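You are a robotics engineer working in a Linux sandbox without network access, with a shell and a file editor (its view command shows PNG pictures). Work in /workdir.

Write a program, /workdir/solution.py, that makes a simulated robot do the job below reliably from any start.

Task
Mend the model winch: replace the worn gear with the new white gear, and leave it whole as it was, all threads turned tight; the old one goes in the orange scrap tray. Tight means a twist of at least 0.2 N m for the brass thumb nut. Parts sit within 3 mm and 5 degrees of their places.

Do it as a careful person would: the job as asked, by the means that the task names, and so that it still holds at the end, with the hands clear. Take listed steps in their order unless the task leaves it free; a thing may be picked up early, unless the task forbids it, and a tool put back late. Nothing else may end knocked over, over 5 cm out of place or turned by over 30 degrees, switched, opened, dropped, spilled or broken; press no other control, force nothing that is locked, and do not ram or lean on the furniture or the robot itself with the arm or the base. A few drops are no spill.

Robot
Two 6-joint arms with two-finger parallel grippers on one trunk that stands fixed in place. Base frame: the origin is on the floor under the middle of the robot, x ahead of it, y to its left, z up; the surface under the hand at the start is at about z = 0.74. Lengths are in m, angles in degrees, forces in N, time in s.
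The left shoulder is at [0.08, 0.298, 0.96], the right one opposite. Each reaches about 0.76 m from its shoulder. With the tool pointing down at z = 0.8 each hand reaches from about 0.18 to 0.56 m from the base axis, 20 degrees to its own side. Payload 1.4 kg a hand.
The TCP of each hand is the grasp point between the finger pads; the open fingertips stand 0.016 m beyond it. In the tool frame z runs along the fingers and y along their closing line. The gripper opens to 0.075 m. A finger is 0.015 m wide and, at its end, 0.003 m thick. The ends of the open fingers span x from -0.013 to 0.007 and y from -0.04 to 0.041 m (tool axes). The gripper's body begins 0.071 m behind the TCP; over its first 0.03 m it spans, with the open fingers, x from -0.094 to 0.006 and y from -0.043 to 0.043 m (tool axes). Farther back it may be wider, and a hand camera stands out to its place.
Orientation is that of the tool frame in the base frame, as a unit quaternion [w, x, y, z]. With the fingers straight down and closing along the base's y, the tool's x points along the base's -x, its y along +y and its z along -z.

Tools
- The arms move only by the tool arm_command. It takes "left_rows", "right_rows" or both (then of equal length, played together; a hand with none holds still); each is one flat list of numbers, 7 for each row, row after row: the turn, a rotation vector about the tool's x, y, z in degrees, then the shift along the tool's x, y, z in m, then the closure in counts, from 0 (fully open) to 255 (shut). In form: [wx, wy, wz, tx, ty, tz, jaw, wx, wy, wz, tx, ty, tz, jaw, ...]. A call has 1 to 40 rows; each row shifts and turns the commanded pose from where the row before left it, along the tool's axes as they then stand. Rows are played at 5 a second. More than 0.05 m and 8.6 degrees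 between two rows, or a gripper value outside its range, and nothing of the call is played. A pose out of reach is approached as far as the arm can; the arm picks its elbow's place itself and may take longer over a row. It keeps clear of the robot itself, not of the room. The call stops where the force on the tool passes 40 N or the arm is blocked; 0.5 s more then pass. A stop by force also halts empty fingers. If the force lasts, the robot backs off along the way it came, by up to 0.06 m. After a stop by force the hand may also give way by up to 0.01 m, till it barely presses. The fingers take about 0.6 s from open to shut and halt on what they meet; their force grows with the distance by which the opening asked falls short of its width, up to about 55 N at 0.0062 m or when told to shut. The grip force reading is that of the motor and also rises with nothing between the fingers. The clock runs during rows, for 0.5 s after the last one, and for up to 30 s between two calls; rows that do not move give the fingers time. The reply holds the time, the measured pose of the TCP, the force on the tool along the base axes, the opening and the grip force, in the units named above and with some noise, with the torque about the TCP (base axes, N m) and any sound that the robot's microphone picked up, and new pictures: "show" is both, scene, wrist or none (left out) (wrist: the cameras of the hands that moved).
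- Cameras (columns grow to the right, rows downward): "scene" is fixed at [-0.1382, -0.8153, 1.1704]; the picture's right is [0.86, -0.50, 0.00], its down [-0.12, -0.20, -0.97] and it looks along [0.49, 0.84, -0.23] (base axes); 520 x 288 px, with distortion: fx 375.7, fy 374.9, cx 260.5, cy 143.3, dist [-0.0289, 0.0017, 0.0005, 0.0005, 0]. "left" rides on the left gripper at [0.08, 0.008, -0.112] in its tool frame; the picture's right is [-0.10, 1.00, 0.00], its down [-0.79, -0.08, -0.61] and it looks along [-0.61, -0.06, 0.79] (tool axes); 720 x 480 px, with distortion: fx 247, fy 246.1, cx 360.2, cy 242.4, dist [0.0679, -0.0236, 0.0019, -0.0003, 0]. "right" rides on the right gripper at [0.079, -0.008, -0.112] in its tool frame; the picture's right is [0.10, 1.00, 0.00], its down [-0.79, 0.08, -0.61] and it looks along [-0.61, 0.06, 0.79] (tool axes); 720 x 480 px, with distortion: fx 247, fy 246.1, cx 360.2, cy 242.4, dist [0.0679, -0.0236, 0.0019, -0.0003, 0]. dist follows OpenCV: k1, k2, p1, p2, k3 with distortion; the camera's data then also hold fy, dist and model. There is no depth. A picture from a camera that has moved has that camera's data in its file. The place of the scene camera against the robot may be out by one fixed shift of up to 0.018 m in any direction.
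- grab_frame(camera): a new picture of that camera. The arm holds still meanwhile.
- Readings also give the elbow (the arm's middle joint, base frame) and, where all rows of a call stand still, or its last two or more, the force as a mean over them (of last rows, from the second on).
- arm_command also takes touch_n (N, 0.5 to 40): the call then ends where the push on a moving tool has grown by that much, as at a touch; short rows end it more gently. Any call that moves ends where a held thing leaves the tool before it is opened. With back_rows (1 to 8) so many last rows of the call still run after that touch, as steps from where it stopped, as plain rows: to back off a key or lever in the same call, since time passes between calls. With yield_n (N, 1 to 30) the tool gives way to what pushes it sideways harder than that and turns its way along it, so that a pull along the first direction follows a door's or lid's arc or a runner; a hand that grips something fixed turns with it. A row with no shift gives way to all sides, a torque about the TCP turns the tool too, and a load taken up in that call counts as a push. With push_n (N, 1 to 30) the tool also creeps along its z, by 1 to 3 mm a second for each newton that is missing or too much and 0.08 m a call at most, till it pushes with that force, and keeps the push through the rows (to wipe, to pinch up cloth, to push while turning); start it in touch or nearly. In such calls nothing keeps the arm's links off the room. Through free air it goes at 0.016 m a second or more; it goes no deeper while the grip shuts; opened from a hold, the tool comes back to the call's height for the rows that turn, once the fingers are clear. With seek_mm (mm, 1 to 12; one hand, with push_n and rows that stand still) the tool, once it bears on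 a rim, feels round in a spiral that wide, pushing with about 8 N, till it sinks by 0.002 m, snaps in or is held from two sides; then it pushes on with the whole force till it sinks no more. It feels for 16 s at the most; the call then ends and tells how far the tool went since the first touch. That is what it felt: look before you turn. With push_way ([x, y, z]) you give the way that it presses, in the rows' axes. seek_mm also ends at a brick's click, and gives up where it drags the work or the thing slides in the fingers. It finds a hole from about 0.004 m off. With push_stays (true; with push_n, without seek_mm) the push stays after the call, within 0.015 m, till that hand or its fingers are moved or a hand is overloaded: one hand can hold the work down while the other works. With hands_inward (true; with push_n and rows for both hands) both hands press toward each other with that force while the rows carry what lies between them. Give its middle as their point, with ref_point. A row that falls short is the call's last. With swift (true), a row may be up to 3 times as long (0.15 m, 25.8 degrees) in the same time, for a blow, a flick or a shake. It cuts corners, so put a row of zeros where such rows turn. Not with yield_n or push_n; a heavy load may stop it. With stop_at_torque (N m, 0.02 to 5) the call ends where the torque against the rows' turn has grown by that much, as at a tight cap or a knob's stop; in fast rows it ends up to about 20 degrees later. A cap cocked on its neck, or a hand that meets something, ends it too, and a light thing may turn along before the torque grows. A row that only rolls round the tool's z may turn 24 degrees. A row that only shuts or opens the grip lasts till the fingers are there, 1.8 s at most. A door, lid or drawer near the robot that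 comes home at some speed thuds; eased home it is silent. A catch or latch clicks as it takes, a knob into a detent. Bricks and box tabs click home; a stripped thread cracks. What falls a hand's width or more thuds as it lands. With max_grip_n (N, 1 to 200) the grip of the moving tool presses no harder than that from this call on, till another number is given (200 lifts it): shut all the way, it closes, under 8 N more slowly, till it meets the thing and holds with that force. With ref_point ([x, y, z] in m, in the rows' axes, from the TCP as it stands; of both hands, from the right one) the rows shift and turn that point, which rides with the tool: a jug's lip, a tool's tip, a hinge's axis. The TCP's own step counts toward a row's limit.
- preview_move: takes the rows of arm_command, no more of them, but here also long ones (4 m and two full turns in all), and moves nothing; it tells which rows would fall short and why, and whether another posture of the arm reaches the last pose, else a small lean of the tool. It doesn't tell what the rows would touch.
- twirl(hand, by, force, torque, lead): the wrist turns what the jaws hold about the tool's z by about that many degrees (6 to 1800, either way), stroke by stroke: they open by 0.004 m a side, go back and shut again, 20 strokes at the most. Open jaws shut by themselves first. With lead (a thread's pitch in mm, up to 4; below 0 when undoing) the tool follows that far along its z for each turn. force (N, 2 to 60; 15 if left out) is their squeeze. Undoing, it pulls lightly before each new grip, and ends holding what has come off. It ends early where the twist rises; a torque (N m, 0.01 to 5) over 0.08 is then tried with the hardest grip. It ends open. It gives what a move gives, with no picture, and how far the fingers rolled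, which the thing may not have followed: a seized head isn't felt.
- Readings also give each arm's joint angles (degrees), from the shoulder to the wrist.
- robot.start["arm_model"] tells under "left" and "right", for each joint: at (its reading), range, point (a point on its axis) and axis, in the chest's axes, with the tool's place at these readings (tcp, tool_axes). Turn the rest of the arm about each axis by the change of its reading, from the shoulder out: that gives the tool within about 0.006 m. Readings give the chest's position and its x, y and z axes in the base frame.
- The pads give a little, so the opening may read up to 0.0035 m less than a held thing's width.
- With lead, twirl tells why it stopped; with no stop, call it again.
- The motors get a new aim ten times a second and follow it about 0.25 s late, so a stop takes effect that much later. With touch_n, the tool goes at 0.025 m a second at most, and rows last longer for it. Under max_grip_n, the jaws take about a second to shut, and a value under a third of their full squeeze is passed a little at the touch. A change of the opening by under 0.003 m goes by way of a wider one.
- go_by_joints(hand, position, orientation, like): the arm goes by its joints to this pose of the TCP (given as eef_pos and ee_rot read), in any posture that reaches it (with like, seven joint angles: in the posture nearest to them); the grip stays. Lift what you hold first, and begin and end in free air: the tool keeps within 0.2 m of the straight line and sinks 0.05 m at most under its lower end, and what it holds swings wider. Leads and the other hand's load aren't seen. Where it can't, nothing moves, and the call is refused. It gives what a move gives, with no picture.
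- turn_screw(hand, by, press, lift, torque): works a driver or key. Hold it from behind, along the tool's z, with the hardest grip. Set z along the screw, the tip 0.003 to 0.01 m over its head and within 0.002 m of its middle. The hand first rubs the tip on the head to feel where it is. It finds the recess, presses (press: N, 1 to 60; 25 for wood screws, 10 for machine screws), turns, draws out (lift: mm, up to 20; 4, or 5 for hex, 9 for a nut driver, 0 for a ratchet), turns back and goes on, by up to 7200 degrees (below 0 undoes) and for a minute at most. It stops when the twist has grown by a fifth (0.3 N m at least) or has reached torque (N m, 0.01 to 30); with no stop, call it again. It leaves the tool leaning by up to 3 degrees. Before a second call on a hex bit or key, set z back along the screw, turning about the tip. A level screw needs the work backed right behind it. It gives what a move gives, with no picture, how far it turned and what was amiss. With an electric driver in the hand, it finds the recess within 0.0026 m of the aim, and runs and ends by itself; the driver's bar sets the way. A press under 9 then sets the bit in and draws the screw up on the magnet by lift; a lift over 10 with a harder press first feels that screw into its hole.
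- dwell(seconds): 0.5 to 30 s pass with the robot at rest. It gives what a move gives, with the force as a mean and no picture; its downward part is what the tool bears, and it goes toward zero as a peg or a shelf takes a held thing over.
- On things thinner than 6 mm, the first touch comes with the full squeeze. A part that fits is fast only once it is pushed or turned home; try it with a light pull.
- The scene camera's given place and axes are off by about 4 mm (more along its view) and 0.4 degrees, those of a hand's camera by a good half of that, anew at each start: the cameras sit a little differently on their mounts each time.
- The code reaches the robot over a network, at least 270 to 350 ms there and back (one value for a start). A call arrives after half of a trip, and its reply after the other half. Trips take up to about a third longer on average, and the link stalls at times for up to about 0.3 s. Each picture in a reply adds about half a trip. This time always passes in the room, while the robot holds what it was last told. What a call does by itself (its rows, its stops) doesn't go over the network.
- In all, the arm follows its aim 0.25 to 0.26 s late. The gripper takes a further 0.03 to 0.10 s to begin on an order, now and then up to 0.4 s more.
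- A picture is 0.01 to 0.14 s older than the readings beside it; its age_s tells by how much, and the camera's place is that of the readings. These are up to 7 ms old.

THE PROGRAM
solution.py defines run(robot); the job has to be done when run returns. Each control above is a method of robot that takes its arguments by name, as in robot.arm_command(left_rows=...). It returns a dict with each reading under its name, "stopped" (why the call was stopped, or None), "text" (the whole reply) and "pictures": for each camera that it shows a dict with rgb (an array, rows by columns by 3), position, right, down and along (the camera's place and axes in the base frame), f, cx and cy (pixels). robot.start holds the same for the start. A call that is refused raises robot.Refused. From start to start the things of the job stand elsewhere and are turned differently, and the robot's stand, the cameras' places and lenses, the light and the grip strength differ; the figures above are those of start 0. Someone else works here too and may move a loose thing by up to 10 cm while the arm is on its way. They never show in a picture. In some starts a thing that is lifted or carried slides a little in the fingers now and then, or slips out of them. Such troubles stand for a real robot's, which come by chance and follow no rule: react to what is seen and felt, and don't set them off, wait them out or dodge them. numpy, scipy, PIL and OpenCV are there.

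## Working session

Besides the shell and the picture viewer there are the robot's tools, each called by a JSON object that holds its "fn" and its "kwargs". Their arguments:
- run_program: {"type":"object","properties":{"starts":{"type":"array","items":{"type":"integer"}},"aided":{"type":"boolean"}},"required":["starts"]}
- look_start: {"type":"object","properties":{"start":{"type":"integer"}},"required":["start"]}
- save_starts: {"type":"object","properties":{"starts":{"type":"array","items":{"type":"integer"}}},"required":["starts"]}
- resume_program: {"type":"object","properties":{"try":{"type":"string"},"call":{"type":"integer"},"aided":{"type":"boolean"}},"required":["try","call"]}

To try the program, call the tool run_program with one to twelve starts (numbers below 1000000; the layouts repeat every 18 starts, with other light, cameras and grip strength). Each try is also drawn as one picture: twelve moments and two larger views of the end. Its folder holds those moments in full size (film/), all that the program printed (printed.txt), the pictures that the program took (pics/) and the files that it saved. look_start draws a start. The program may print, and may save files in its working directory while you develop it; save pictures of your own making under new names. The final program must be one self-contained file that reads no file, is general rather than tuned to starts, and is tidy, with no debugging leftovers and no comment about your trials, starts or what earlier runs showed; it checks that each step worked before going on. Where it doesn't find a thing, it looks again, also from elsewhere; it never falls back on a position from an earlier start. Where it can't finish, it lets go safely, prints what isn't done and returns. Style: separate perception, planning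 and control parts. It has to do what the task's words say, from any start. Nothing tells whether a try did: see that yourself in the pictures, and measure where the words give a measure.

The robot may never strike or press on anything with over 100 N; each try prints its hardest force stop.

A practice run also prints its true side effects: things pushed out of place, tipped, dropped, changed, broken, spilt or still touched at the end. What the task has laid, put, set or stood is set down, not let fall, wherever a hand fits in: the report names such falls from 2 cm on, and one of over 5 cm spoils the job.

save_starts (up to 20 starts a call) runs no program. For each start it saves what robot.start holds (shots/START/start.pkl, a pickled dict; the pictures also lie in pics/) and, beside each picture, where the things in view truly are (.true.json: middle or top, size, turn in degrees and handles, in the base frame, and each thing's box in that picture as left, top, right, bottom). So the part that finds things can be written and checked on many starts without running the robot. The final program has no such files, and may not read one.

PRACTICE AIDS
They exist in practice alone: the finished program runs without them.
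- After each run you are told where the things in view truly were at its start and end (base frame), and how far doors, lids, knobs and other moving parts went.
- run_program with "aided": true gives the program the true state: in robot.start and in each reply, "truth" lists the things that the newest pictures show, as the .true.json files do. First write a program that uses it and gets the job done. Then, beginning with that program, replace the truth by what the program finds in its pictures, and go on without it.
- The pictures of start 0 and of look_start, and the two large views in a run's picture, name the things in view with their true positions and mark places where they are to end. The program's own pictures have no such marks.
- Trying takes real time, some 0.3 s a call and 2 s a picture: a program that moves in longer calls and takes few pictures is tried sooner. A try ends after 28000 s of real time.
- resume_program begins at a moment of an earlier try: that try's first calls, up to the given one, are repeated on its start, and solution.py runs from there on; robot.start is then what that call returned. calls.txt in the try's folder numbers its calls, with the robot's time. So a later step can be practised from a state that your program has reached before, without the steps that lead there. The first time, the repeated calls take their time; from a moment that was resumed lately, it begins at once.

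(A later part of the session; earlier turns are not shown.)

{"fn": "run_program", "kwargs": {"starts": [54,55,56,57,58,59,60,61,62,63,64,65], "aided": false}}

```text
start 54: the program ran to its end; ended at 1144 s after 569 calls; force stops 0; side effects: none; picture: runs/022_start54/film.png
truly, at the start (base frame, m): white gear middle [0.557, 0.08, 0.765], turned 84.0 degrees; winch drum middle [0.48, 0.118, 0.798], turned -90.0 degrees; bearing bar middle [0.48, 0.135, 0.823], turned -90.0 degrees; brass thumb nut middle [0.48, 0.197, 0.834], turned -90.0 degrees; brass thumb nut middle [0.48, 0.073, 0.834], turned -90.0 degrees; worn gear middle [0.48, 0.151, 0.789], turned -90.0 degrees; orange scrap tray top [0.435, -0.034, 0.757], turned -39.0 degrees; orange scrap tray middle [0.435, -0.034, 0.763], turned -39.0 degrees; winch repair board middle [0.44, 0.135, 0.75], turned -90.0 degrees; winch housing middle [0.48, 0.135, 0.796], turned -90.0 degrees; folded club t-shirt middle [0.44, -0.263, 0.771], turned -89.0 degrees; folded club t-shirt middle [0.448, -0.258, 0.75], turned -91.0 degrees
truly, at the end (base frame, m): white gear middle [0.48, 0.152, 0.789], turned -4.0 degrees; winch drum middle [0.48, 0.119, 0.798], turned -88.0 degrees; bearing bar middle [0.48, 0.135, 0.823], turned -90.0 degrees; brass thumb nut middle [0.48, 0.197, 0.834], turned 87.0 degrees; brass thumb nut middle [0.48, 0.073, 0.834], turned 82.0 degrees; worn gear middle [0.432, -0.033, 0.769], turned -38.0 degrees; orange scrap tray top [0.435, -0.034, 0.757], turned -39.0 degrees; folded club t-shirt middle [0.44, -0.263, 0.771], turned -89.0 degrees; folded club t-shirt middle [0.448, -0.258, 0.75], turned -91.0 degrees; winch repair board middle [0.44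, 0.135, 0.75], turned -90.0 degrees
The first thumb nut is down and tight, at a twist of 0.43 N m.
The second thumb nut is down and tight, at a twist of 0.34 N m.
Done: the winch is whole, with the white gear in it, and the worn gear lies in the tray.
calls 569 robot time 1143.9 real 3772 cpu 61

start 55: the program ran to its end; ended at 1178 s after 598 calls; force stops 0; side effects: none; picture: runs/022_start55/film.png
truly, at the start (base frame, m): white gear middle [0.349, 0.123, 0.765], turned 104.0 degrees; winch drum middle [0.48, 0.119, 0.798], turned -90.0 degrees; bearing bar middle [0.48, 0.135, 0.823], turned -90.0 degrees; brass thumb nut middle [0.48, 0.197, 0.834], turned -90.0 degrees; brass thumb nut middle [0.48, 0.073, 0.834], turned -90.0 degrees; worn gear middle [0.48, 0.152, 0.789], turned -90.0 degrees; orange scrap tray top [0.47, -0.043, 0.757], turned -80.0 degrees; orange scrap tray middle [0.47, -0.043, 0.763], turned -80.0 degrees; winch repair board middle [0.44, 0.135, 0.75], turned -90.0 degrees; winch housing middle [0.48, 0.135, 0.796], turned -90.0 degrees; folded club t-shirt middle [0.44, -0.263, 0.771], turned -89.0 degrees; folded club t-shirt middle [0.448, -0.258, 0.75], turned -91.0 degrees
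truly, at the end (base frame, m): white gear middle [0.48, 0.152, 0.789], turned 46.0 degrees; winch drum middle [0.48, 0.119, 0.798], turned -75.0 degrees; bearing bar middle [0.48, 0.135, 0.823], turned -90.0 degrees; brass thumb nut middle [0.48, 0.197, 0.834], turned 151.0 degrees; brass thumb nut middle [0.48, 0.073, 0.834], turned 76.0 degrees; worn gear middle [0.469, -0.045, 0.769], turned -21.0 degrees; orange scrap tray top [0.47, -0.043, 0.757], turned -80.0 degrees; folded club t-shirt middle [0.44, -0.263, 0.771], turned -89.0 degrees; folded club t-shirt middle [0.448, -0.258, 0.75], turned -91.0 degrees; winch repair board middle [0.44, 0.135, 0.75], turned -90.0 degrees
The first thumb nut is down and tight, at a twist of 0.36 N m.
The second thumb nut is down and tight, at a twist of 0.43 N m.
Done: the winch is whole, with the white gear in it, and the worn gear lies in the tray.
calls 598 robot time 1177.8 real 3977 cpu 80

start 56: the program ran to its end; ended at 1190 s after 577 calls; force stops 0; side effects: none; picture: runs/022_start56/film.png
truly, at the start (base frame, m): white gear middle [0.376, 0.019, 0.765], turned 59.0 degrees; winch drum middle [0.48, 0.118, 0.798], turned -90.0 degrees; bearing bar middle [0.48, 0.135, 0.823], turned -90.0 degrees; brass thumb nut middle [0.48, 0.197, 0.834], turned -90.0 degrees; brass thumb nut middle [0.48, 0.073, 0.834], turned -90.0 degrees; worn gear middle [0.48, 0.151, 0.789], turned -90.0 degrees; orange scrap tray top [0.476, -0.033, 0.757], turned -6.0 degrees; orange scrap tray middle [0.476, -0.033, 0.763], turned -6.0 degrees; winch repair board middle [0.44, 0.135, 0.75], turned -90.0 degrees; winch housing middle [0.48, 0.135, 0.796], turned -90.0 degrees; folded club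 t-shirt middle [0.44, -0.263, 0.771], turned -89.0 degrees; folded club t-shirt middle [0.448, -0.258, 0.75], turned -91.0 degrees
truly, at the end (base frame, m): white gear middle [0.48, 0.152, 0.789], turned 11.0 degrees; winch drum middle [0.48, 0.118, 0.798], turned -82.0 degrees; bearing bar middle [0.48, 0.135, 0.823], turned -91.0 degrees; brass thumb nut middle [0.48, 0.197, 0.834], turned 98.0 degrees; brass thumb nut middle [0.48, 0.073, 0.834], turned 86.0 degrees; worn gear middle [0.48, -0.034, 0.769], turned -67.0 degrees; orange scrap tray top [0.476, -0.033, 0.757], turned -6.0 degrees; folded club t-shirt middle [0.44, -0.263, 0.771], turned -89.0 degrees; folded club t-shirt middle [0.448, -0.258, 0.75], turned -91.0 degrees; winch repair board middle [0.44, 0.135, 0.75], turned -90.0 degrees; winch housing middle [0.48, 0.135, 0.796], turned -90.0 degrees
The first thumb nut is down and tight, at a twist of 0.44 N m.
The second thumb nut is down and tight, at a twist of 0.35 N m.
Done: the winch is whole, with the white gear in it, and the worn gear lies in the tray.
calls 577 robot time 1189.7 real 3895 cpu 67

start 57: the program ran to its end; ended at 1109 s after 585 calls; force stops 0; side effects: none; picture: runs/022_start57/film.png
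truly, at the start (base frame, m): white gear middle [0.327, 0.027, 0.765], turned -80.0 degrees; winch drum middle [0.48, 0.168, 0.798], turned -90.0 degrees; bearing bar middle [0.48, 0.185, 0.823], turned -90.0 degrees; brass thumb nut middle [0.48, 0.247, 0.834], turned -90.0 degrees; brass thumb nut middle [0.48, 0.123, 0.834], turned -90.0 degrees; worn gear middle [0.48, 0.201, 0.789], turned -90.0 degrees; orange scrap tray top [0.458, 0.018, 0.757], turned 81.0 degrees; orange scrap tray middle [0.458, 0.018, 0.763], turned 81.0 degrees; winch repair board middle [0.44, 0.185, 0.75], turned -90.0 degrees; winch housing middle [0.48, 0.185, 0.796], turned -90.0 degrees; folded club t-shirt middle [0.44, -0.213, 0.771], turned -89.0 degrees; folded club t-shirt middle [0.448, -0.208, 0.75], turned -91.0 degrees
truly, at the end (base frame, m): white gear middle [0.48, 0.201, 0.789], turned -130.0 degrees; winch drum middle [0.48, 0.168, 0.798], turned -99.0 degrees; bearing bar middle [0.48, 0.185, 0.823], turned -91.0 degrees; brass thumb nut middle [0.481, 0.247, 0.834], turned 85.0 degrees; brass thumb nut middle [0.48, 0.123, 0.834], turned 59.0 degrees; worn gear middle [0.459, 0.016, 0.769], turned -29.0 degrees; orange scrap tray top [0.458, 0.018, 0.757], turned 81.0 degrees; folded club t-shirt middle [0.44, -0.213, 0.771], turned -89.0 degrees; folded club t-shirt middle [0.448, -0.208, 0.75], turned -91.0 degrees; winch repair board middle [0.44, 0.185, 0.75], turned -90.0 degrees; winch housing middle [0.48, 0.185, 0.796], turned -90.0 degrees
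The first thumb nut is down and tight, at a twist of 0.42 N m.
TROUBLE 473 the second thumb nut slipped out of the fingers
Once more, as the second thumb nut slipped out of the fingers.
The second thumb nut is down and tight, at a twist of 0.50 N m.
Done: the winch is whole, with the white gear in it, and the worn gear lies in the tray.
calls 585 robot time 1109.1 real 3698 cpu 64

start 58: the program ran to its end; ended at 1524 s after 770 calls; force stops 0; side effects: none; picture: runs/022_start58/film.png
truly, at the start (base frame, m): white gear middle [0.443, 0.06, 0.765], turned -81.0 degrees; winch drum middle [0.53, 0.118, 0.798], turned -90.0 degrees; bearing bar middle [0.53, 0.135, 0.823], turned -90.0 degrees; brass thumb nut middle [0.53, 0.197, 0.834], turned -90.0 degrees; brass thumb nut middle [0.53, 0.073, 0.834], turned -90.0 degrees; worn gear middle [0.53, 0.151, 0.789], turned -90.0 degrees; orange scrap tray top [0.545, -0.065, 0.757], turned -90.0 degrees; winch repair board middle [0.49, 0.135, 0.75], turned -90.0 degrees; winch housing middle [0.53, 0.135, 0.796], turned -90.0 degrees; orange scrap tray middle [0.545, -0.065, 0.763], turned -90.0 degrees; folded club t-shirt middle [0.49, -0.263, 0.771], turned -89.0 degrees; folded club t-shirt middle [0.498, -0.258, 0.75], turned -91.0 degrees
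truly, at the end (base frame, m): white gear middle [0.53, 0.151, 0.789], turned -112.0 degrees; winch drum middle [0.53, 0.118, 0.798], turned -96.0 degrees; bearing bar middle [0.53, 0.135, 0.823], turned -91.0 degrees; brass thumb nut middle [0.531, 0.197, 0.834], turned 101.0 degrees; brass thumb nut middle [0.53, 0.073, 0.834], turned 76.0 degrees; worn gear middle [0.547, -0.075, 0.769], turned -140.0 degrees; orange scrap tray top [0.545, -0.065, 0.757], turned -90.0 degrees; folded club t-shirt middle [0.49, -0.263, 0.771], turned -89.0 degrees; folded club t-shirt middle [0.498, -0.258, 0.75], turned -91.0 degrees
The first thumb nut is down and tight, at a twist of 0.46 N m.
The second thumb nut is down and tight, at a twist of 0.40 N m.
Done: the winch is whole, with the white gear in it, and the worn gear lies in the tray.
calls 770 robot time 1523.6 real 4689 cpu 78

start 59: the program ran to its end; ended at 1184 s after 580 calls; force stops 0; side effects: none; picture: runs/022_start59/film.png
truly, at the start (base frame, m): white gear middle [0.297, 0.036, 0.765], turned 145.0 degrees; winch drum middle [0.43, 0.018, 0.798], turned -90.0 degrees; bearing bar middle [0.43, 0.035, 0.823], turned -90.0 degrees; brass thumb nut middle [0.43, 0.097, 0.834], turned -90.0 degrees; brass thumb nut middle [0.43, -0.027, 0.834], turned -90.0 degrees; worn gear middle [0.43, 0.051, 0.789], turned -90.0 degrees; orange scrap tray top [0.421, -0.15, 0.757], turned 140.0 degrees; orange scrap tray middle [0.421, -0.15, 0.763], turned 140.0 degrees; winch repair board middle [0.39, 0.035, 0.75], turned -90.0 degrees; winch housing middle [0.43, 0.035, 0.796], turned -90.0 degrees; folded club t-shirt middle [0.39, -0.363, 0.771], turned -89.0 degrees; folded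 club t-shirt middle [0.398, -0.358, 0.75], turned -91.0 degrees; winch leaflet middle [0.695, 0.184, 0.873], turned -83.0 degrees; teal club t-shirt middle [0.704, -0.157, 0.775], its own corners (two of the hem, then the upper outer ends) [[0.73, -0.2, 0.741], [0.693, -0.16, 0.741], [0.729, -0.047, 0.741], [0.738, -0.127, 0.741]], the middle of its top edge [0.723, -0.133, 0.806], 16% lying open
truly, at the end (base frame, m): white gear middle [0.43, 0.052, 0.789], turned 109.0 degrees; winch drum middle [0.43, 0.018, 0.798], turned -93.0 degrees; bearing bar middle [0.43, 0.035, 0.823], turned -90.0 degrees; brass thumb nut middle [0.431, 0.097, 0.834], turned 101.0 degrees; brass thumb nut middle [0.43, -0.027, 0.834], turned 149.0 degrees; worn gear middle [0.423, -0.151, 0.769], turned -162.0 degrees; orange scrap tray top [0.421, -0.15, 0.757], turned 140.0 degrees; folded club t-shirt middle [0.39, -0.363, 0.771], turned -89.0 degrees; folded club t-shirt middle [0.398, -0.358, 0.75], turned -91.0 degrees; orange scrap tray middle [0.421, -0.15, 0.763], turned 140.0 degrees
The first thumb nut is down and tight, at a twist of 0.42 N m.
The second thumb nut is down and tight, at a twist of 0.40 N m.
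Done: the winch is whole, with the white gear in it, and the worn gear lies in the tray.
calls 580 robot time 1183.9 real 3973 cpu 73

start 60: the program ran to its end; ended at 1171 s after 583 calls; force stops 0; side effects: none; picture: runs/022_start60/film.png
truly, at the start (base frame, m): white gear middle [0.254, -0.018, 0.765], turned -123.0 degrees; winch drum middle [0.43, 0.068, 0.798], turned -90.0 degrees; bearing bar middle [0.43, 0.085, 0.823], turned -90.0 degrees; brass thumb nut middle [0.43, 0.147, 0.834], turned -90.0 degrees; brass thumb nut middle [0.43, 0.023, 0.834], turned -90.0 degrees; worn gear middle [0.43, 0.101, 0.789], turned -90.0 degrees; orange scrap tray top [0.428, -0.074, 0.757], turned -34.0 degrees; orange scrap tray middle [0.428, -0.074, 0.763], turned -34.0 degrees; winch housing middle [0.43, 0.085, 0.796], turned -90.0 degrees; winch repair board middle [0.39, 0.085, 0.75], turned -90.0 degrees; folded club t-shirt middle [0.39, -0.313, 0.771], turned -89.0 degrees; folded club t-shirt middle [0.398, -0.308, 0.75], turned -91.0 degrees; winch leaflet middle [0.653, 0.285, 0.873], turned -92.0 degrees
truly, at the end (base frame, m): white gear middle [0.43, 0.102, 0.789], turned -108.0 degrees; winch drum middle [0.43, 0.069, 0.798], turned -83.0 degrees; bearing bar middle [0.43, 0.085, 0.823], turned -91.0 degrees; brass thumb nut middle [0.43, 0.147, 0.834], turned 83.0 degrees; brass thumb nut middle [0.43, 0.023, 0.834], turned 103.0 degrees; worn gear middle [0.429, -0.076, 0.769], turned -45.0 degrees; orange scrap tray top [0.428, -0.074, 0.757], turned -34.0 degrees; folded club t-shirt middle [0.39, -0.313, 0.771], turned -89.0 degrees; folded club t-shirt middle [0.398, -0.308, 0.75], turned -91.0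 degrees; winch repair board middle [0.39, 0.085, 0.75], turned -90.0 degrees
The first thumb nut is down and tight, at a twist of 0.49 N m.
The second thumb nut is down and tight, at a twist of 0.55 N m.
Done: the winch is whole, with the white gear in it, and the worn gear lies in the tray.
calls 583 robot time 1171.1 real 3875 cpu 62

start 61: the program ran to its end; ended at 1377 s after 676 calls; force stops 0; side effects: none; picture: runs/022_start61/film.png
truly, at the start (base frame, m): white gear middle [0.428, 0.189, 0.765], turned 44.0 degrees; winch drum middle [0.53, 0.168, 0.798], turned -90.0 degrees; bearing bar middle [0.53, 0.185, 0.823], turned -90.0 degrees; brass thumb nut middle [0.53, 0.247, 0.834], turned -90.0 degrees; brass thumb nut middle [0.53, 0.123, 0.834], turned -90.0 degrees; worn gear middle [0.53, 0.201, 0.789], turned -90.0 degrees; orange scrap tray top [0.441, 0.003, 0.757], turned -153.0 degrees; orange scrap tray middle [0.441, 0.003, 0.763], turned -153.0 degrees; winch repair board middle [0.49, 0.185, 0.75], turned -90.0 degrees; winch housing middle [0.53, 0.185, 0.796], turned -90.0 degrees; folded club t-shirt middle [0.49, -0.213, 0.771], turned -89.0 degrees; folded club t-shirt middle [0.498, -0.208, 0.75], turned -91.0 degrees
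truly, at the end (base frame, m): white gear middle [0.53, 0.201, 0.789], turned -32.0 degrees; winch drum middle [0.53, 0.168, 0.798], turned -94.0 degrees; bearing bar middle [0.53, 0.185, 0.823], turned -91.0 degrees; brass thumb nut middle [0.53, 0.247, 0.834], turned -75.0 degrees; brass thumb nut middle [0.53, 0.123, 0.834], turned 65.0 degrees; worn gear middle [0.442, 0.004, 0.769], turned -42.0 degrees; orange scrap tray top [0.441, 0.003, 0.757], turned -153.0 degrees; folded club t-shirt middle [0.49, -0.213, 0.771], turned -89.0 degrees; folded club t-shirt middle [0.498, -0.208, 0.75], turned -91.0 degrees; winch repair board middle [0.49, 0.185, 0.75], turned -90.0 degrees
The first thumb nut is down and tight, at a twist of 0.36 N m.
The second thumb nut is down and tight, at a twist of 0.63 N m.
Done: the winch is whole, with the white gear in it, and the worn gear lies in the tray.
calls 676 robot time 1377.0 real 4294 cpu 65

start 62: the program ran to its end; ended at 1190 s after 583 calls; force stops 0; side effects: none; picture: runs/022_start62/film.png
truly, at the start (base frame, m): white gear middle [0.505, 0.039, 0.765], turned 19.0 degrees; winch drum middle [0.43, 0.069, 0.798], turned -90.0 degrees; bearing bar middle [0.43, 0.085, 0.823], turned -90.0 degrees; brass thumb nut middle [0.43, 0.147, 0.834], turned -90.0 degrees; brass thumb nut middle [0.43, 0.023, 0.834], turned -90.0 degrees; worn gear middle [0.43, 0.102, 0.789], turned -90.0 degrees; orange scrap tray top [0.449, -0.093, 0.757], turned -107.0 degrees; winch housing middle [0.43, 0.085, 0.796], turned -90.0 degrees; winch repair board middle [0.39, 0.085, 0.75], turned -90.0 degrees; orange scrap tray middle [0.449, -0.093, 0.763], turned -107.0 degrees; winch leaflet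 middle [0.678, 0.241, 0.873], turned -96.0 degrees; folded club t-shirt middle [0.39, -0.313, 0.771], turned -89.0 degrees; folded club t-shirt middle [0.398, -0.308, 0.75], turned -91.0 degrees
truly, at the end (base frame, m): white gear middle [0.43, 0.102, 0.789], turned -29.0 degrees; winch drum middle [0.43, 0.069, 0.798], turned -85.0 degrees; bearing bar middle [0.43, 0.085, 0.823], turned -90.0 degrees; brass thumb nut middle [0.43, 0.148, 0.834], turned 58.0 degrees; brass thumb nut middle [0.43, 0.024, 0.834], turned 101.0 degrees; worn gear middle [0.454, -0.095, 0.769], turned -73.0 degrees; orange scrap tray top [0.449, -0.093, 0.757], turned -107.0 degrees; folded club t-shirt middle [0.39, -0.313, 0.771], turned -89.0 degrees; folded club t-shirt middle [0.398, -0.308, 0.75], turned -91.0 degrees; winch repair board middle [0.39, 0.085, 0.75], turned -90.0 degrees
The first thumb nut is down and tight, at a twist of 0.40 N m.
The second thumb nut is down and tight, at a twist of 0.38 N m.
Done: the winch is whole, with the white gear in it, and the worn gear lies in the tray.
calls 583 robot time 1190.2 real 3983 cpu 71

start 63: the program ran to its end; ended at 1130 s after 561 calls; force stops 0; side effects: none; picture: runs/022_start63/film.png
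truly, at the start (base frame, m): white gear middle [0.358, 0.054, 0.765], turned -19.0 degrees; winch drum middle [0.48, 0.119, 0.798], turned -90.0 degrees; bearing bar middle [0.48, 0.135, 0.823], turned -90.0 degrees; brass thumb nut middle [0.48, 0.197, 0.834], turned -90.0 degrees; brass thumb nut middle [0.48, 0.073, 0.834], turned -90.0 degrees; worn gear middle [0.48, 0.152, 0.789], turned -90.0 degrees; orange scrap tray top [0.528, -0.01, 0.757], turned -179.0 degrees; winch repair board middle [0.44, 0.135, 0.75], turned -90.0 degrees; winch housing middle [0.48, 0.135, 0.796], turned -90.0 degrees; orange scrap tray middle [0.528, -0.01, 0.763], turned -179.0 degrees; folded club t-shirt middle [0.44, -0.263, 0.771], turned -89.0 degrees; folded club t-shirt middle [0.448, -0.258, 0.75], turned -91.0 degrees
truly, at the end (base frame, m): white gear middle [0.48, 0.152, 0.789], turned -78.0 degrees; winch drum middle [0.48, 0.119, 0.798], turned -95.0 degrees; bearing bar middle [0.48, 0.135, 0.823], turned -90.0 degrees; brass thumb nut middle [0.48, 0.197, 0.834], turned 62.0 degrees; brass thumb nut middle [0.48, 0.073, 0.834], turned 153.0 degrees; worn gear middle [0.518, -0.011, 0.769], turned -31.0 degrees; orange scrap tray top [0.528, -0.01, 0.757], turned -179.0 degrees; folded club t-shirt middle [0.44, -0.263, 0.771], turned -89.0 degrees; folded club t-shirt middle [0.448, -0.258, 0.75], turned -91.0 degrees; winch repair board middle [0.44, 0.135, 0.75], turned -90.0 degrees; winch housing middle [0.48, 0.135, 0.796], turned -90.0 degrees
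The first thumb nut is down and tight, at a twist of 0.50 N m.
The second thumb nut is down and tight, at a twist of 0.49 N m.
Done: the winch is whole, with the white gear in it, and the worn gear lies in the tray.
calls 561 robot time 1129.5 real 3751 cpu 70

start 64: the program ran to its end; ended at 1085 s after 546 calls; force stops 0; side effects: none; picture: runs/022_start64/film.png
truly, at the start (base frame, m): white gear middle [0.265, -0.037, 0.765], turned -42.0 degrees; winch drum middle [0.43, 0.018, 0.798], turned -90.0 degrees; bearing bar middle [0.43, 0.035, 0.823], turned -90.0 degrees; brass thumb nut middle [0.43, 0.097, 0.834], turned -90.0 degrees; brass thumb nut middle [0.43, -0.027, 0.834], turned -90.0 degrees; worn gear middle [0.43, 0.051, 0.789], turned -90.0 degrees; orange scrap tray top [0.423, -0.148, 0.757], turned 16.0 degrees; winch housing middle [0.43, 0.035, 0.796], turned -90.0 degrees; orange scrap tray middle [0.423, -0.148, 0.763], turned 16.0 degrees; winch repair board middle [0.39, 0.035, 0.75], turned -90.0 degrees; folded club t-shirt middle [0.39, -0.363, 0.771], turned -89.0 degrees; folded club t-shirt middle [0.398, -0.358, 0.75], turned -91.0 degrees; winch leaflet middle [0.645, 0.187, 0.873], turned -91.0 degrees; teal club t-shirt middle [0.704, -0.157, 0.775], its own corners (two of the hem, then the upper outer ends) [[0.73, -0.2, 0.741], [0.693, -0.16, 0.741], [0.729, -0.047, 0.741], [0.738, -0.127, 0.741]], the middle of its top edge [0.723, -0.133, 0.806], 16% lying open
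truly, at the end (base frame, m): white gear middle [0.43, 0.051, 0.789], turned -72.0 degrees; winch drum middle [0.43, 0.018, 0.798], turned -102.0 degrees; bearing bar middle [0.43, 0.034, 0.823], turned -90.0 degrees; brass thumb nut middle [0.43, 0.097, 0.834], turned 57.0 degrees; brass thumb nut middle [0.43, -0.027, 0.834], turned 137.0 degrees; worn gear middle [0.425, -0.147, 0.769], turned -164.0 degrees; orange scrap tray top [0.423, -0.148, 0.757], turned 16.0 degrees; folded club t-shirt middle [0.39, -0.363, 0.771], turned -89.0 degrees; folded club t-shirt middle [0.398, -0.358, 0.75], turned -91.0 degrees; orange scrap tray middle [0.423, -0.148, 0.763], turned 16.0 degrees
The first thumb nut is down and tight, at a twist of 0.43 N m.
The second thumb nut is down and tight, at a twist of 0.47 N m.
Done: the winch is whole, with the white gear in it, and the worn gear lies in the tray.
calls 546 robot time 1085.0 real 3789 cpu 67

start 65: the program ran to its end; ended at 1025 s after 518 calls; force stops 0; side effects: none; picture: runs/022_start65/film.png
truly, at the start (base frame, m): white gear middle [0.28, 0.086, 0.765], turned 68.0 degrees; winch drum middle [0.38, 0.069, 0.798], turned -90.0 degrees; bearing bar middle [0.38, 0.085, 0.823], turned -90.0 degrees; brass thumb nut middle [0.38, 0.147, 0.834], turned -90.0 degrees; brass thumb nut middle [0.38, 0.023, 0.834], turned -90.0 degrees; worn gear middle [0.38, 0.102, 0.789], turned -90.0 degrees; orange scrap tray top [0.357, -0.048, 0.757], turned -177.0 degrees; orange scrap tray middle [0.357, -0.048, 0.763], turned -177.0 degrees; winch housing middle [0.38, 0.085, 0.796], turned -90.0 degrees; winch repair board middle [0.34, 0.085, 0.75], turned -90.0 degrees; folded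 club t-shirt middle [0.34, -0.313, 0.771], turned -89.0 degrees; folded club t-shirt middle [0.348, -0.308, 0.75], turned -91.0 degrees; winch leaflet middle [0.668, 0.269, 0.873], turned -78.0 degrees; teal club t-shirt middle [0.654, -0.106, 0.775], its own corners (two of the hem, then the upper outer ends) [[0.68, -0.149, 0.741], [0.643, -0.11, 0.741], [0.679, 0.004, 0.741], [0.688, -0.077, 0.741]], the middle of its top edge [0.673, -0.083, 0.806], 16% lying open
truly, at the end (base frame, m): white gear middle [0.38, 0.102, 0.789], turned 21.0 degrees; winch drum middle [0.38, 0.069, 0.798], turned -83.0 degrees; bearing bar middle [0.38, 0.085, 0.823], turned -90.0 degrees; brass thumb nut middle [0.38, 0.147, 0.834], turned 67.0 degrees; brass thumb nut middle [0.38, 0.023, 0.834], turned 87.0 degrees; worn gear middle [0.357, -0.05, 0.769], turned -58.0 degrees; orange scrap tray top [0.357, -0.048, 0.757], turned -177.0 degrees; folded club t-shirt middle [0.34, -0.313, 0.771], turned -89.0 degrees; folded club t-shirt middle [0.348, -0.308, 0.75], turned -91.0 degrees; winch repair board middle [0.34, 0.085, 0.75], turned -90.0 degrees; winch housing middle [0.38, 0.085, 0.796], turned -90.0 degrees
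The first thumb nut is down and tight, at a twist of 0.47 N m.
The second thumb nut is down and tight, at a twist of 0.46 N m.
Done: the winch is whole, with the white gear in it, and the worn gear lies in the tray.
calls 518 robot time 1025.1 real 3474 cpu 67
```

```bash
cd /workdir && cp -r src old/src_022 && grep -B14 -A30 "TROUBLE" runs/022_start57/trace.txt | cut -c1-200; echo ======; grep -B8 -A16 "slipped" runs/020_start30/trace.txt | cut -c1-200; echo =====; grep -B8 -A10 "slipped" runs/020_start19/trace.txt | cut -c1-200
```

```text
456 862s  = measure True second (-98.4 -119.3 0.0) y-0.2 t0.0  72/80
456 862s  = measure True worn g (-21.2 -169.9 4.0) y62.1 t0.0  47/77
456 862s  = measure True scrap  (-20.8 -168.9 0.0) y80.5 t0.0  18/36
459 865s  look l (-101.3 -117.2 37.8) y-20 t8 gap 45.3 F[0.0, 0.1, -0.5] M0.00 fit 116/128  jump 0.8mm 0.1d
459 865s  = measure True second (-98.5 -119.3 0.0) y-0.2 t0.0  66/80
459 865s  = align [1.02 1.17 0.41] of [2.  2.5 3. ]
466 872s  look l (-100.6 -118.9 20.1) y-20 t8 gap 45.3 F[-0.6, 1.3, -0.3] M0.01 fit 67/86  jump 0.7mm 0.1d
466 872s  = measure True second (-98.3 -119.4 0.0) y-0.2 t0.0  71/80
466 872s  = align [0.96 0.05 0.15] of [1.2 1.4 2. ]
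468 876s  look l (-100.9 -119.0 20.0) y-20 t8 gap 25.1 F[-1.2, 1.1, 1.7] M0.01 fit 80/97  jump 0.9mm 0.2d
468 876s  = measure True second (-98.7 -120.0 0.0) y-0.2 t0.0  51/53
471 879s  look l (-100.8 -119.2 33.1) y-20 t8 gap 25.1 F[-0.9, 0.2, -1.0] M0.02 fit 120/133  jump 0.8mm 0.1d second (-98.6 -120.2 13.1) y-0.2 t0.1  51/53 52/53 53/54
471 879s thread second thumb nut
471 879s  travel left (-2.6 -60.2 100.0) y-20 t8
473 883s   TROUBLE the second thumb nut slipped out of the fingers
473 883s free_hands 
474 885s find second thumb nut
474 885s  travel left (-99.9 -118.4 96.0) y-36 t0
476 888s   look l (-95.6 -117.6 98.3) y-35 t1 gap 75.1 F[1.2, 0.7, 0.0] M0.02 fit 142/151  jump 1.4mm 0.3d
476 888s  = measure False second (-99.1 -119.0 0.0) y0.1 t0.0  2/43
476 888s  = measure True second (-97.1 -116.9 0.0) y0.1 t0.0  60/80
476 888s take second thumb nut
476 888s  travel left (-100.1 -115.8 20.2) y-20 t8
477 892s   look l (-100.6 -118.0 74.0) y-20 t8 gap 44.7 F[0.1, -0.9, 0.9] M0.02 fit 153/173  jump 2.0mm 0.3d
477 892s  = measure True second (-97.4 -117.1 0.0) y0.1 t0.0  70/80
477 892s  = measure True worn g (-21.4 -169.8 4.0) y61.5 t0.0  49/82
477 892s  = measure True scrap  (-22.6 -169.4 0.0) y77.7 t0.0  17/33
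480 895s  look l (-99.5 -116.3 38.2) y-20 t8 gap 44.7 F[1.8, -0.9, 0.4] M-0.03 fit 120/130  jump 1.0mm 0.1d
480 895s  = measure True second (-97.5 -117.0 0.0) y0.1 t0.0  71/80
480 895s  = align [1.06 1.54 0.14] of [2.  2.5 3. ]
483 898s  look l (-100.1 -115.8 21.3) y-20 t8 gap 44.7 F[-0.4, 0.6, 0.7] M0.03 fit 90/98  jump 0.6mm 0.1d
483 898s  = measure True second (-97.5 -117.1 0.0) y0.1 t0.0  70/80
483 898s  = align [0.45 1.13 0.13] of [1.2 1.4 2. ]
485 901s  look l (-99.7 -115.8 20.7) y-20 t8 gap 24.9 F[-0.6, 0.2, 2.1] M0.01 fit 90/105  jump 0.3mm 0.1d
485 901s  = measure True second (-97.5 -116.8 0.0) y0.1 t0.0  49/51
488 904s  look l (-100.1 -115.0 32.2) y-20 t8 gap 24.9 F[0.0, 0.4, -0.4] M-0.03 fit 119/137  jump 0.9mm 0.1d second (-98.0 -116.0 11.5) y0.1 t0.3  51/51 51/51 51/51
488 904s thread second thumb nut
488 904s  travel left (-2.8 -60.2 100.7) y-21 t8
491 910s   look l (-1.6 -59.6 124.0) y-20 t9 gap 24.9 F[-1.1, -0.1, 0.5] M-0.01 fit 129/130  jump 1.9mm 0.3d second (0.8 -60.6 103.3) y-0.4 t0.7  50/51 47/51 49/53
497 916s  look l (-3.2 -60.5 114.2) y-20 t8 gap 24.9 F[1.2, -0.7, -0.4] M0.01 fit 126/130  jump 0.5mm 0.2d second (-1.2 -61.7 93.5) y-0.4 t0.6  51/51 48/51 49/52
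497 916s  = align [0.86 1.53 0.56] of [2.  2.5 3. ]
497 916s  feel_onto_pins (-0.4 -61.2 80.0)
498 917s   look l (-3.1 -60.5 114.2) y-20 t8 gap 24.9 F[0.1, -0.7, -0.2] M0.00 fit 127/130  jump 0.9mm 0.1d second (-1.1 -61.7 93.5) y-0.4 t0.6  51/51 49/51 50/53
499 919s   look l (-1.7 -60.1 112.0) y-20 t8 gap 24.9 F[-0.1, -0.4, -1.0] M0.03 fit 124/128  jump 0.5mm 0.1d second (0.5 -61.2 91.3) y-0.3 t0.2  50/51 48/51 50/53
500 920s   look l (-1.1 -60.3 111.3) y-20 t9 gap 24.9 F[1.1, 0.1, -0.5] M0.03 fit 123/126  jump 1.0mm 0.1d second (1.2 -61.5 90.6) y-0.4 t0.4  51/51 49/51 49/52
======
402 740s  look l (-34.7 129.8 19.5) y40 t0 gap 45.4 F[-0.2, -0.3, 0.8] M0.03 fit 65/78  jump 1.1mm 0.2d
402 740s  = measure True first  (-34.4 129.8 0.0) y49.9 t0.0 true(-34 129 0 y142 t0) 66/79
402 740s  = align [0.76 0.01 0.24] of [1.2 1.4 2. ]
404 743s  look l (-34.2 130.0 19.4) y40 t0 gap 24.4 F[-0.5, 0.6, 2.0] M-0.03 fit 66/77  jump 0.3mm 0.1d
404 743s  = measure True first  (-34.3 129.8 0.0) y49.9 t0.0 true(-34 129 1 y143 t1) 34/50
406 745s  look l (-35.4 130.0 30.0) y40 t0 gap 24.4 F[-0.8, -0.8, -0.9] M0.01 fit 77/91  jump 1.1mm 0.2d first  (-35.6 129.8 10.7) y49.9 t0.1 true(-35 129 11 y143 t1) 40/50 40/50 40/50
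406 745s thread first thumb nut
406 745s  travel left (0.2 62.2 99.4) y-11 t0
408 750s   TROUBLE the first thumb nut slipped out of the fingers
408 750s free_hands 
409 751s find first thumb nut
409 751s  travel left (-34.6 129.0 114.1) y-7 t0
411 755s   look l (-34.0 130.8 118.0) y-7 t1 gap 74.5 F[0.7, -0.6, 0.1] M0.00 fit 197/218  jump 1.6mm 0.2d
411 755s  = measure False first  (-33.6 128.9 0.0) y49.7 t0.0 true(-34 128 0 y144 t0) 0/0
411 755s  = measure True first  (-34.7 128.5 0.0) y49.7 t0.0 true(-34 128 0 y144 t0) 73/80
411 755s take first thumb nut
411 755s  travel left (-35.4 127.8 19.5) y40 t0
412 759s   look l (-36.1 128.0 115.0) y39 t0 gap 44.5 F[0.3, -1.3, -0.5] M-0.04 fit 122/127  jump 0.3mm 0.2d
412 759s  = measure True first  (-34.7 128.1 0.0) y49.7 t0.0 true(-34 128 0 y144 t0) 59/79
414 762s  look l (-35.3 127.9 36.7) y39 t0 gap 44.5 F[-1.2, 0.8, 0.0] M-0.03 fit 73/77  jump 1.3mm 0.3d
414 762s  = measure True first  (-34.8 128.1 0.0) y49.7 t0.0 true(-34 128 0 y144 t0) 58/79
414 762s  = align [0.64 0.74 0.46] of [2.  2.5 3. ]
419 766s  look l (-36.1 126.8 18.8) y40 t0 gap 44.5 F[0.4, -0.2, 0.6] M-0.01 fit 69/79  jump 0.9mm 0.2d
419 766s  = measure True first  (-34.8 128.2 0.0) y49.7 t0.0 true(-34 128 0 y144 t0) 63/79
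419 766s  = align [1.03 0.7  0.2 ] of [1.2 1.4 2. ]
=====
171 412s  = measure True second (-0.0 -62.6 79.8) y0.3 t0.0 true(0 -62 80 y-8 t0) 69/80
171 412s  = align [0.42 0.94 0.2 ] of [1.2 1.4 2. ]
173 416s  look l (-0.2 -63.1 96.3) y70 t0 gap 24.6 F[-0.2, 0.3, 0.8] M-0.02 fit 195/207  jump 1.5mm 0.3d
173 416s  = measure True second (-0.1 -62.7 79.8) y0.1 t0.0 true(-1 -62 81 y-7 t0) 38/48
174 418s  look l (0.0 -63.0 103.1) y70 t0 gap 24.6 F[-0.9, -0.1, -0.4] M-0.02 fit 200/213  jump 0.4mm 0.2d second (0.0 -62.5 86.6) y0.1 t0.3 true(-1 -62 87 y-7 t0) 39/49 38/50 40/50
177 421s  look l (-0.3 -62.8 107.5) y70 t1 gap 24.6 F[-1.6, 0.0, -1.1] M0.01 fit 202/214  jump 0.2mm 0.1d second (-0.4 -62.3 91.1) y0.1 t0.4 true(-1 -62 92 y-7 t0) 38/48 40/51 40/50
177 421s set_down second thumb nut
177 421s  travel left (-91.3 -94.8 16.5) y-50 t0
178 423s   TROUBLE the second thumb nut slipped out of the fingers
178 423s free_hands 
179 425s find second thumb nut
179 425s  travel left (-4.3 -59.7 117.3) y-28 t15
180 429s   look l (-4.7 -59.0 122.2) y-27 t15 gap 75.2 F[2.5, -0.5, -0.6] M-0.05 fit 101/111  jump 1.2mm 0.6d
180 429s  = measure True second (-0.2 -62.8 80.1) y0.0 t0.0 true(-1 -62 80 y-5 t0) 66/80
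180 429s  = measure True second (-0.2 -62.8 80.1) y0.0 t0.0 true(-1 -62 80 y-5 t0) 66/80
180 429s __init__ second thumb nut 1
180 429s  travel left (2.3 -60.7 100.2) y-140 t8
182 436s   look l (4.9 -60.4 120.8) y-140 t7 gap 45.4 F[-1.5, 1.6, -0.9] M0.04 fit 141/169  jump 2.1mm 0.1d
185 439s  look l (1.4 -60.9 113.9) y-140 t8 gap 45.4 F[3.9, -1.9, 0.2] M0.03 fit 134/164  jump 2.1mm 0.3d
```

View /workdir/runs/022_start57/film.png

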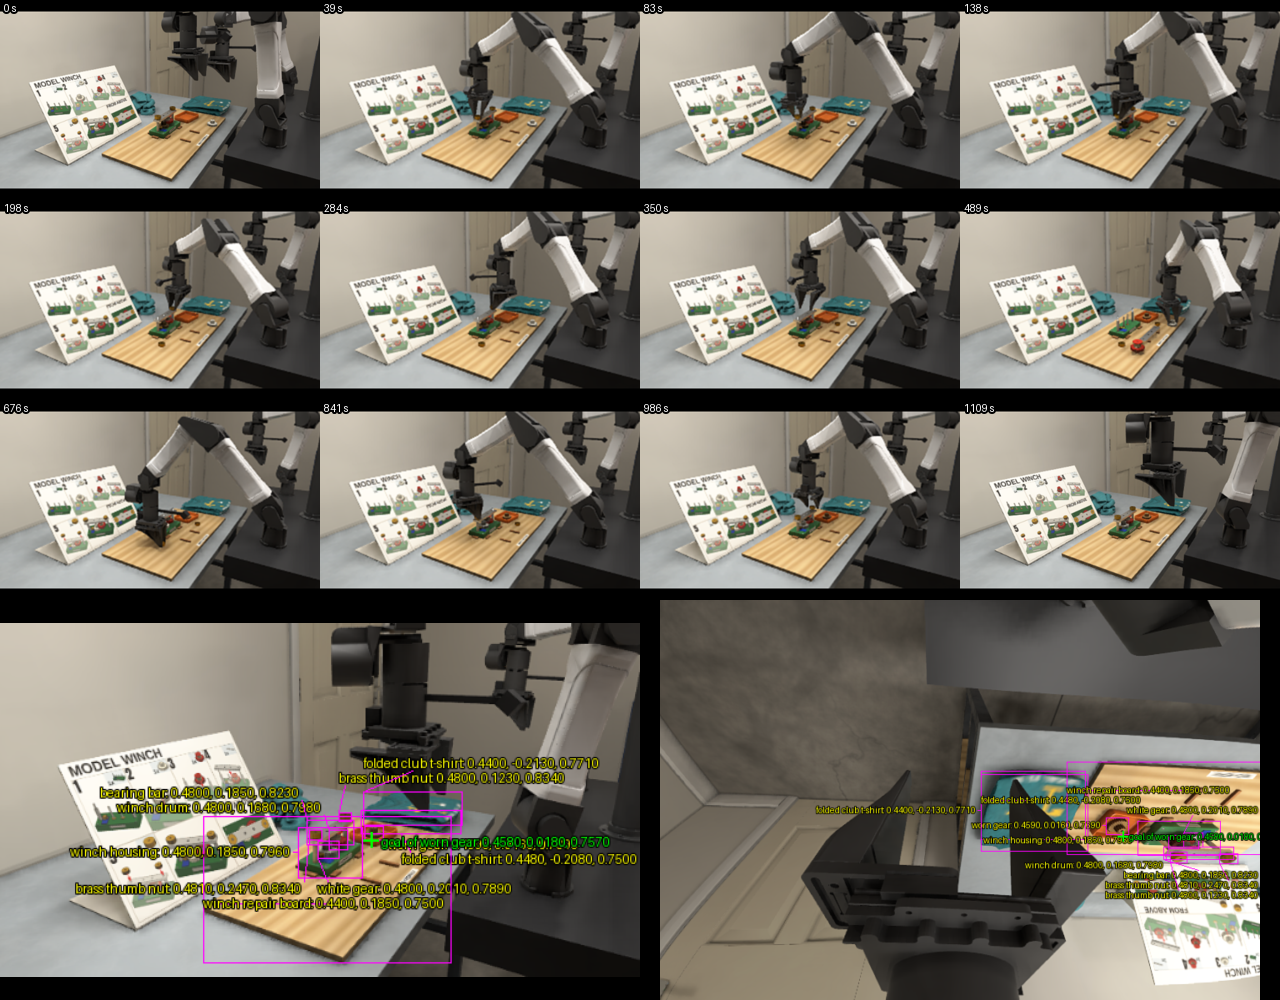

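```bash
cd /workdir && python3 - <<'E'
import re,glob,numpy as np
np.set_printoptions(precision=2,suppress=True,linewidth=220)
for f in sorted(glob.glob('runs/022_*/trace.txt')):
    seq=[];hd=''
    for l in open(f):
        if '= __init__' in l: hd=l.split('__init__')[1].strip()
        m=re.search(r'= turn \(60, (14|4)\) turns (\S+).* M(\S+)',l)
        if m: seq.append((int(m[1]),float(m[2]),float(m[3])))
        if 'STEP' in l and seq:
            a=np.array(seq);print(f[9:16],hd.ljust(24),'%.2f'%a[-1,1],a[:,2]);seq=[]
E
grep -c UNLOCATED runs/022_*/trace.txt; grep -h "REPLY" runs/022_*/trace.txt | sed 's/.*M-\?0\.[0-9]* //' | sed 's/[0-9.]\+/N/g' | sort | uniq -c | sort -rn | head
```

```text
start54 left tilt 0 465..235     6.13 [ 0.08  0.02  0.05 -0.02  0.03  0.06  0.06  0.08  0.26  0.33  0.39  0.43]
start54 left tilt 8 445..225     6.17 [ 0.    0.    0.03  0.01 -0.03  0.02  0.01  0.1   0.28  0.48  0.34]
start55 left tilt 0 465..230     6.14 [-0.04  0.02 -0.02  0.01  0.02  0.04  0.11  0.17  0.24  0.35  0.36]
start55 left tilt 8 445..220     6.13 [0.05 0.03 0.01 0.05 0.02 0.06 0.1  0.27 0.47 0.43]
start56 left tilt 0 465..235     6.12 [-0.01  0.    0.02  0.05 -0.04  0.    0.    0.12  0.26  0.38  0.44]
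start56 left tilt 8 445..220     6.12 [0.06 0.05 0.03 0.06 0.01 0.04 0.16 0.2  0.28 0.36 0.35]
start57 left tilt 0 470..240     6.13 [-0.02  0.02  0.01  0.01  0.08  0.04  0.05  0.07  0.23  0.29  0.36  0.42]
start57 left tilt 0 455..220     6.13 [0.02 0.01 0.04 0.05 0.09 0.03 0.09 0.3  0.44 0.5 ]
start58 left tilt 16 425..270    6.12 [0.02 0.04 0.02 0.07 0.04 0.11 0.22 0.32 0.33 0.38 0.46]
start58 left tilt 32 395..270    6.18 [0.07 0.02 0.1  0.03 0.01 0.07 0.09 0.21 0.23 0.22 0.29 0.3  0.33 0.42 0.4 ]
start59 left tilt 0 445..215     6.12 [ 0.01  0.03  0.02  0.04 -0.01  0.    0.05  0.13  0.27  0.36  0.42]
start59 left tilt 8 430..205     6.14 [0.03 0.04 0.07 0.   0.04 0.02 0.14 0.14 0.2  0.28 0.32 0.38 0.4 ]
start60 left tilt 0 455..225     6.13 [-0.01  0.03  0.05  0.    0.04  0.04  0.06  0.14  0.15  0.21  0.26  0.33  0.41  0.49]
start60 left tilt 8 440..215     6.13 [0.03 0.04 0.06 0.04 0.08 0.08 0.13 0.29 0.4  0.55]
start61 left tilt 8 465..240     6.11 [0.05 0.06 0.01 0.01 0.05 0.08 0.17 0.26 0.36 0.36]
start61 left tilt 24 415..260    6.17 [ 0.03  0.04  0.05 -0.02  0.05  0.04  0.11  0.19  0.23  0.32  0.32  0.42  0.63]
start62 left tilt 0 455..220     6.13 [0.04 0.04 0.01 0.04 0.04 0.05 0.11 0.31 0.38 0.4 ]
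start62 left tilt 8 435..210     6.13 [0.04 0.04 0.08 0.   0.04 0.08 0.3  0.2  0.28 0.33 0.37 0.38]
start63 left tilt 0 465..230     6.15 [-0.01  0.01 -0.02  0.04 -0.05  0.08  0.14  0.25  0.23  0.23  0.32  0.33  0.41  0.5 ]
start63 left tilt 8 445..220     6.17 [ 0.03 -0.04 -0.02 -0.01  0.01 -0.01  0.13  0.3   0.34  0.3   0.32  0.41  0.49]
start64 left tilt 0 450..215     6.14 [0.02 0.02 0.08 0.01 0.   0.03 0.16 0.13 0.32 0.38 0.43]
start64 right tilt 0 510..280    6.12 [0.02 0.06 0.04 0.02 0.04 0.06 0.05 0.17 0.16 0.25 0.31 0.42 0.47]
start65 left tilt 0 455..220     6.13 [0.06 0.06 0.05 0.03 0.01 0.02 0.12 0.26 0.37 0.47]
start65 left tilt 0 435..205     6.14 [0.   0.   0.02 0.02 0.04 0.04 0.08 0.08 0.27 0.23 0.32 0.48 0.46]
runs/022_start54/trace.txt:0
runs/022_start55/trace.txt:19
runs/022_start56/trace.txt:8
runs/022_start57/trace.txt:0
runs/022_start58/trace.txt:5
runs/022_start59/trace.txt:7
runs/022_start60/trace.txt:2
runs/022_start61/trace.txt:3
runs/022_start62/trace.txt:7
runs/022_start63/trace.txt:14
runs/022_start64/trace.txt:1
runs/022_start65/trace.txt:13
```

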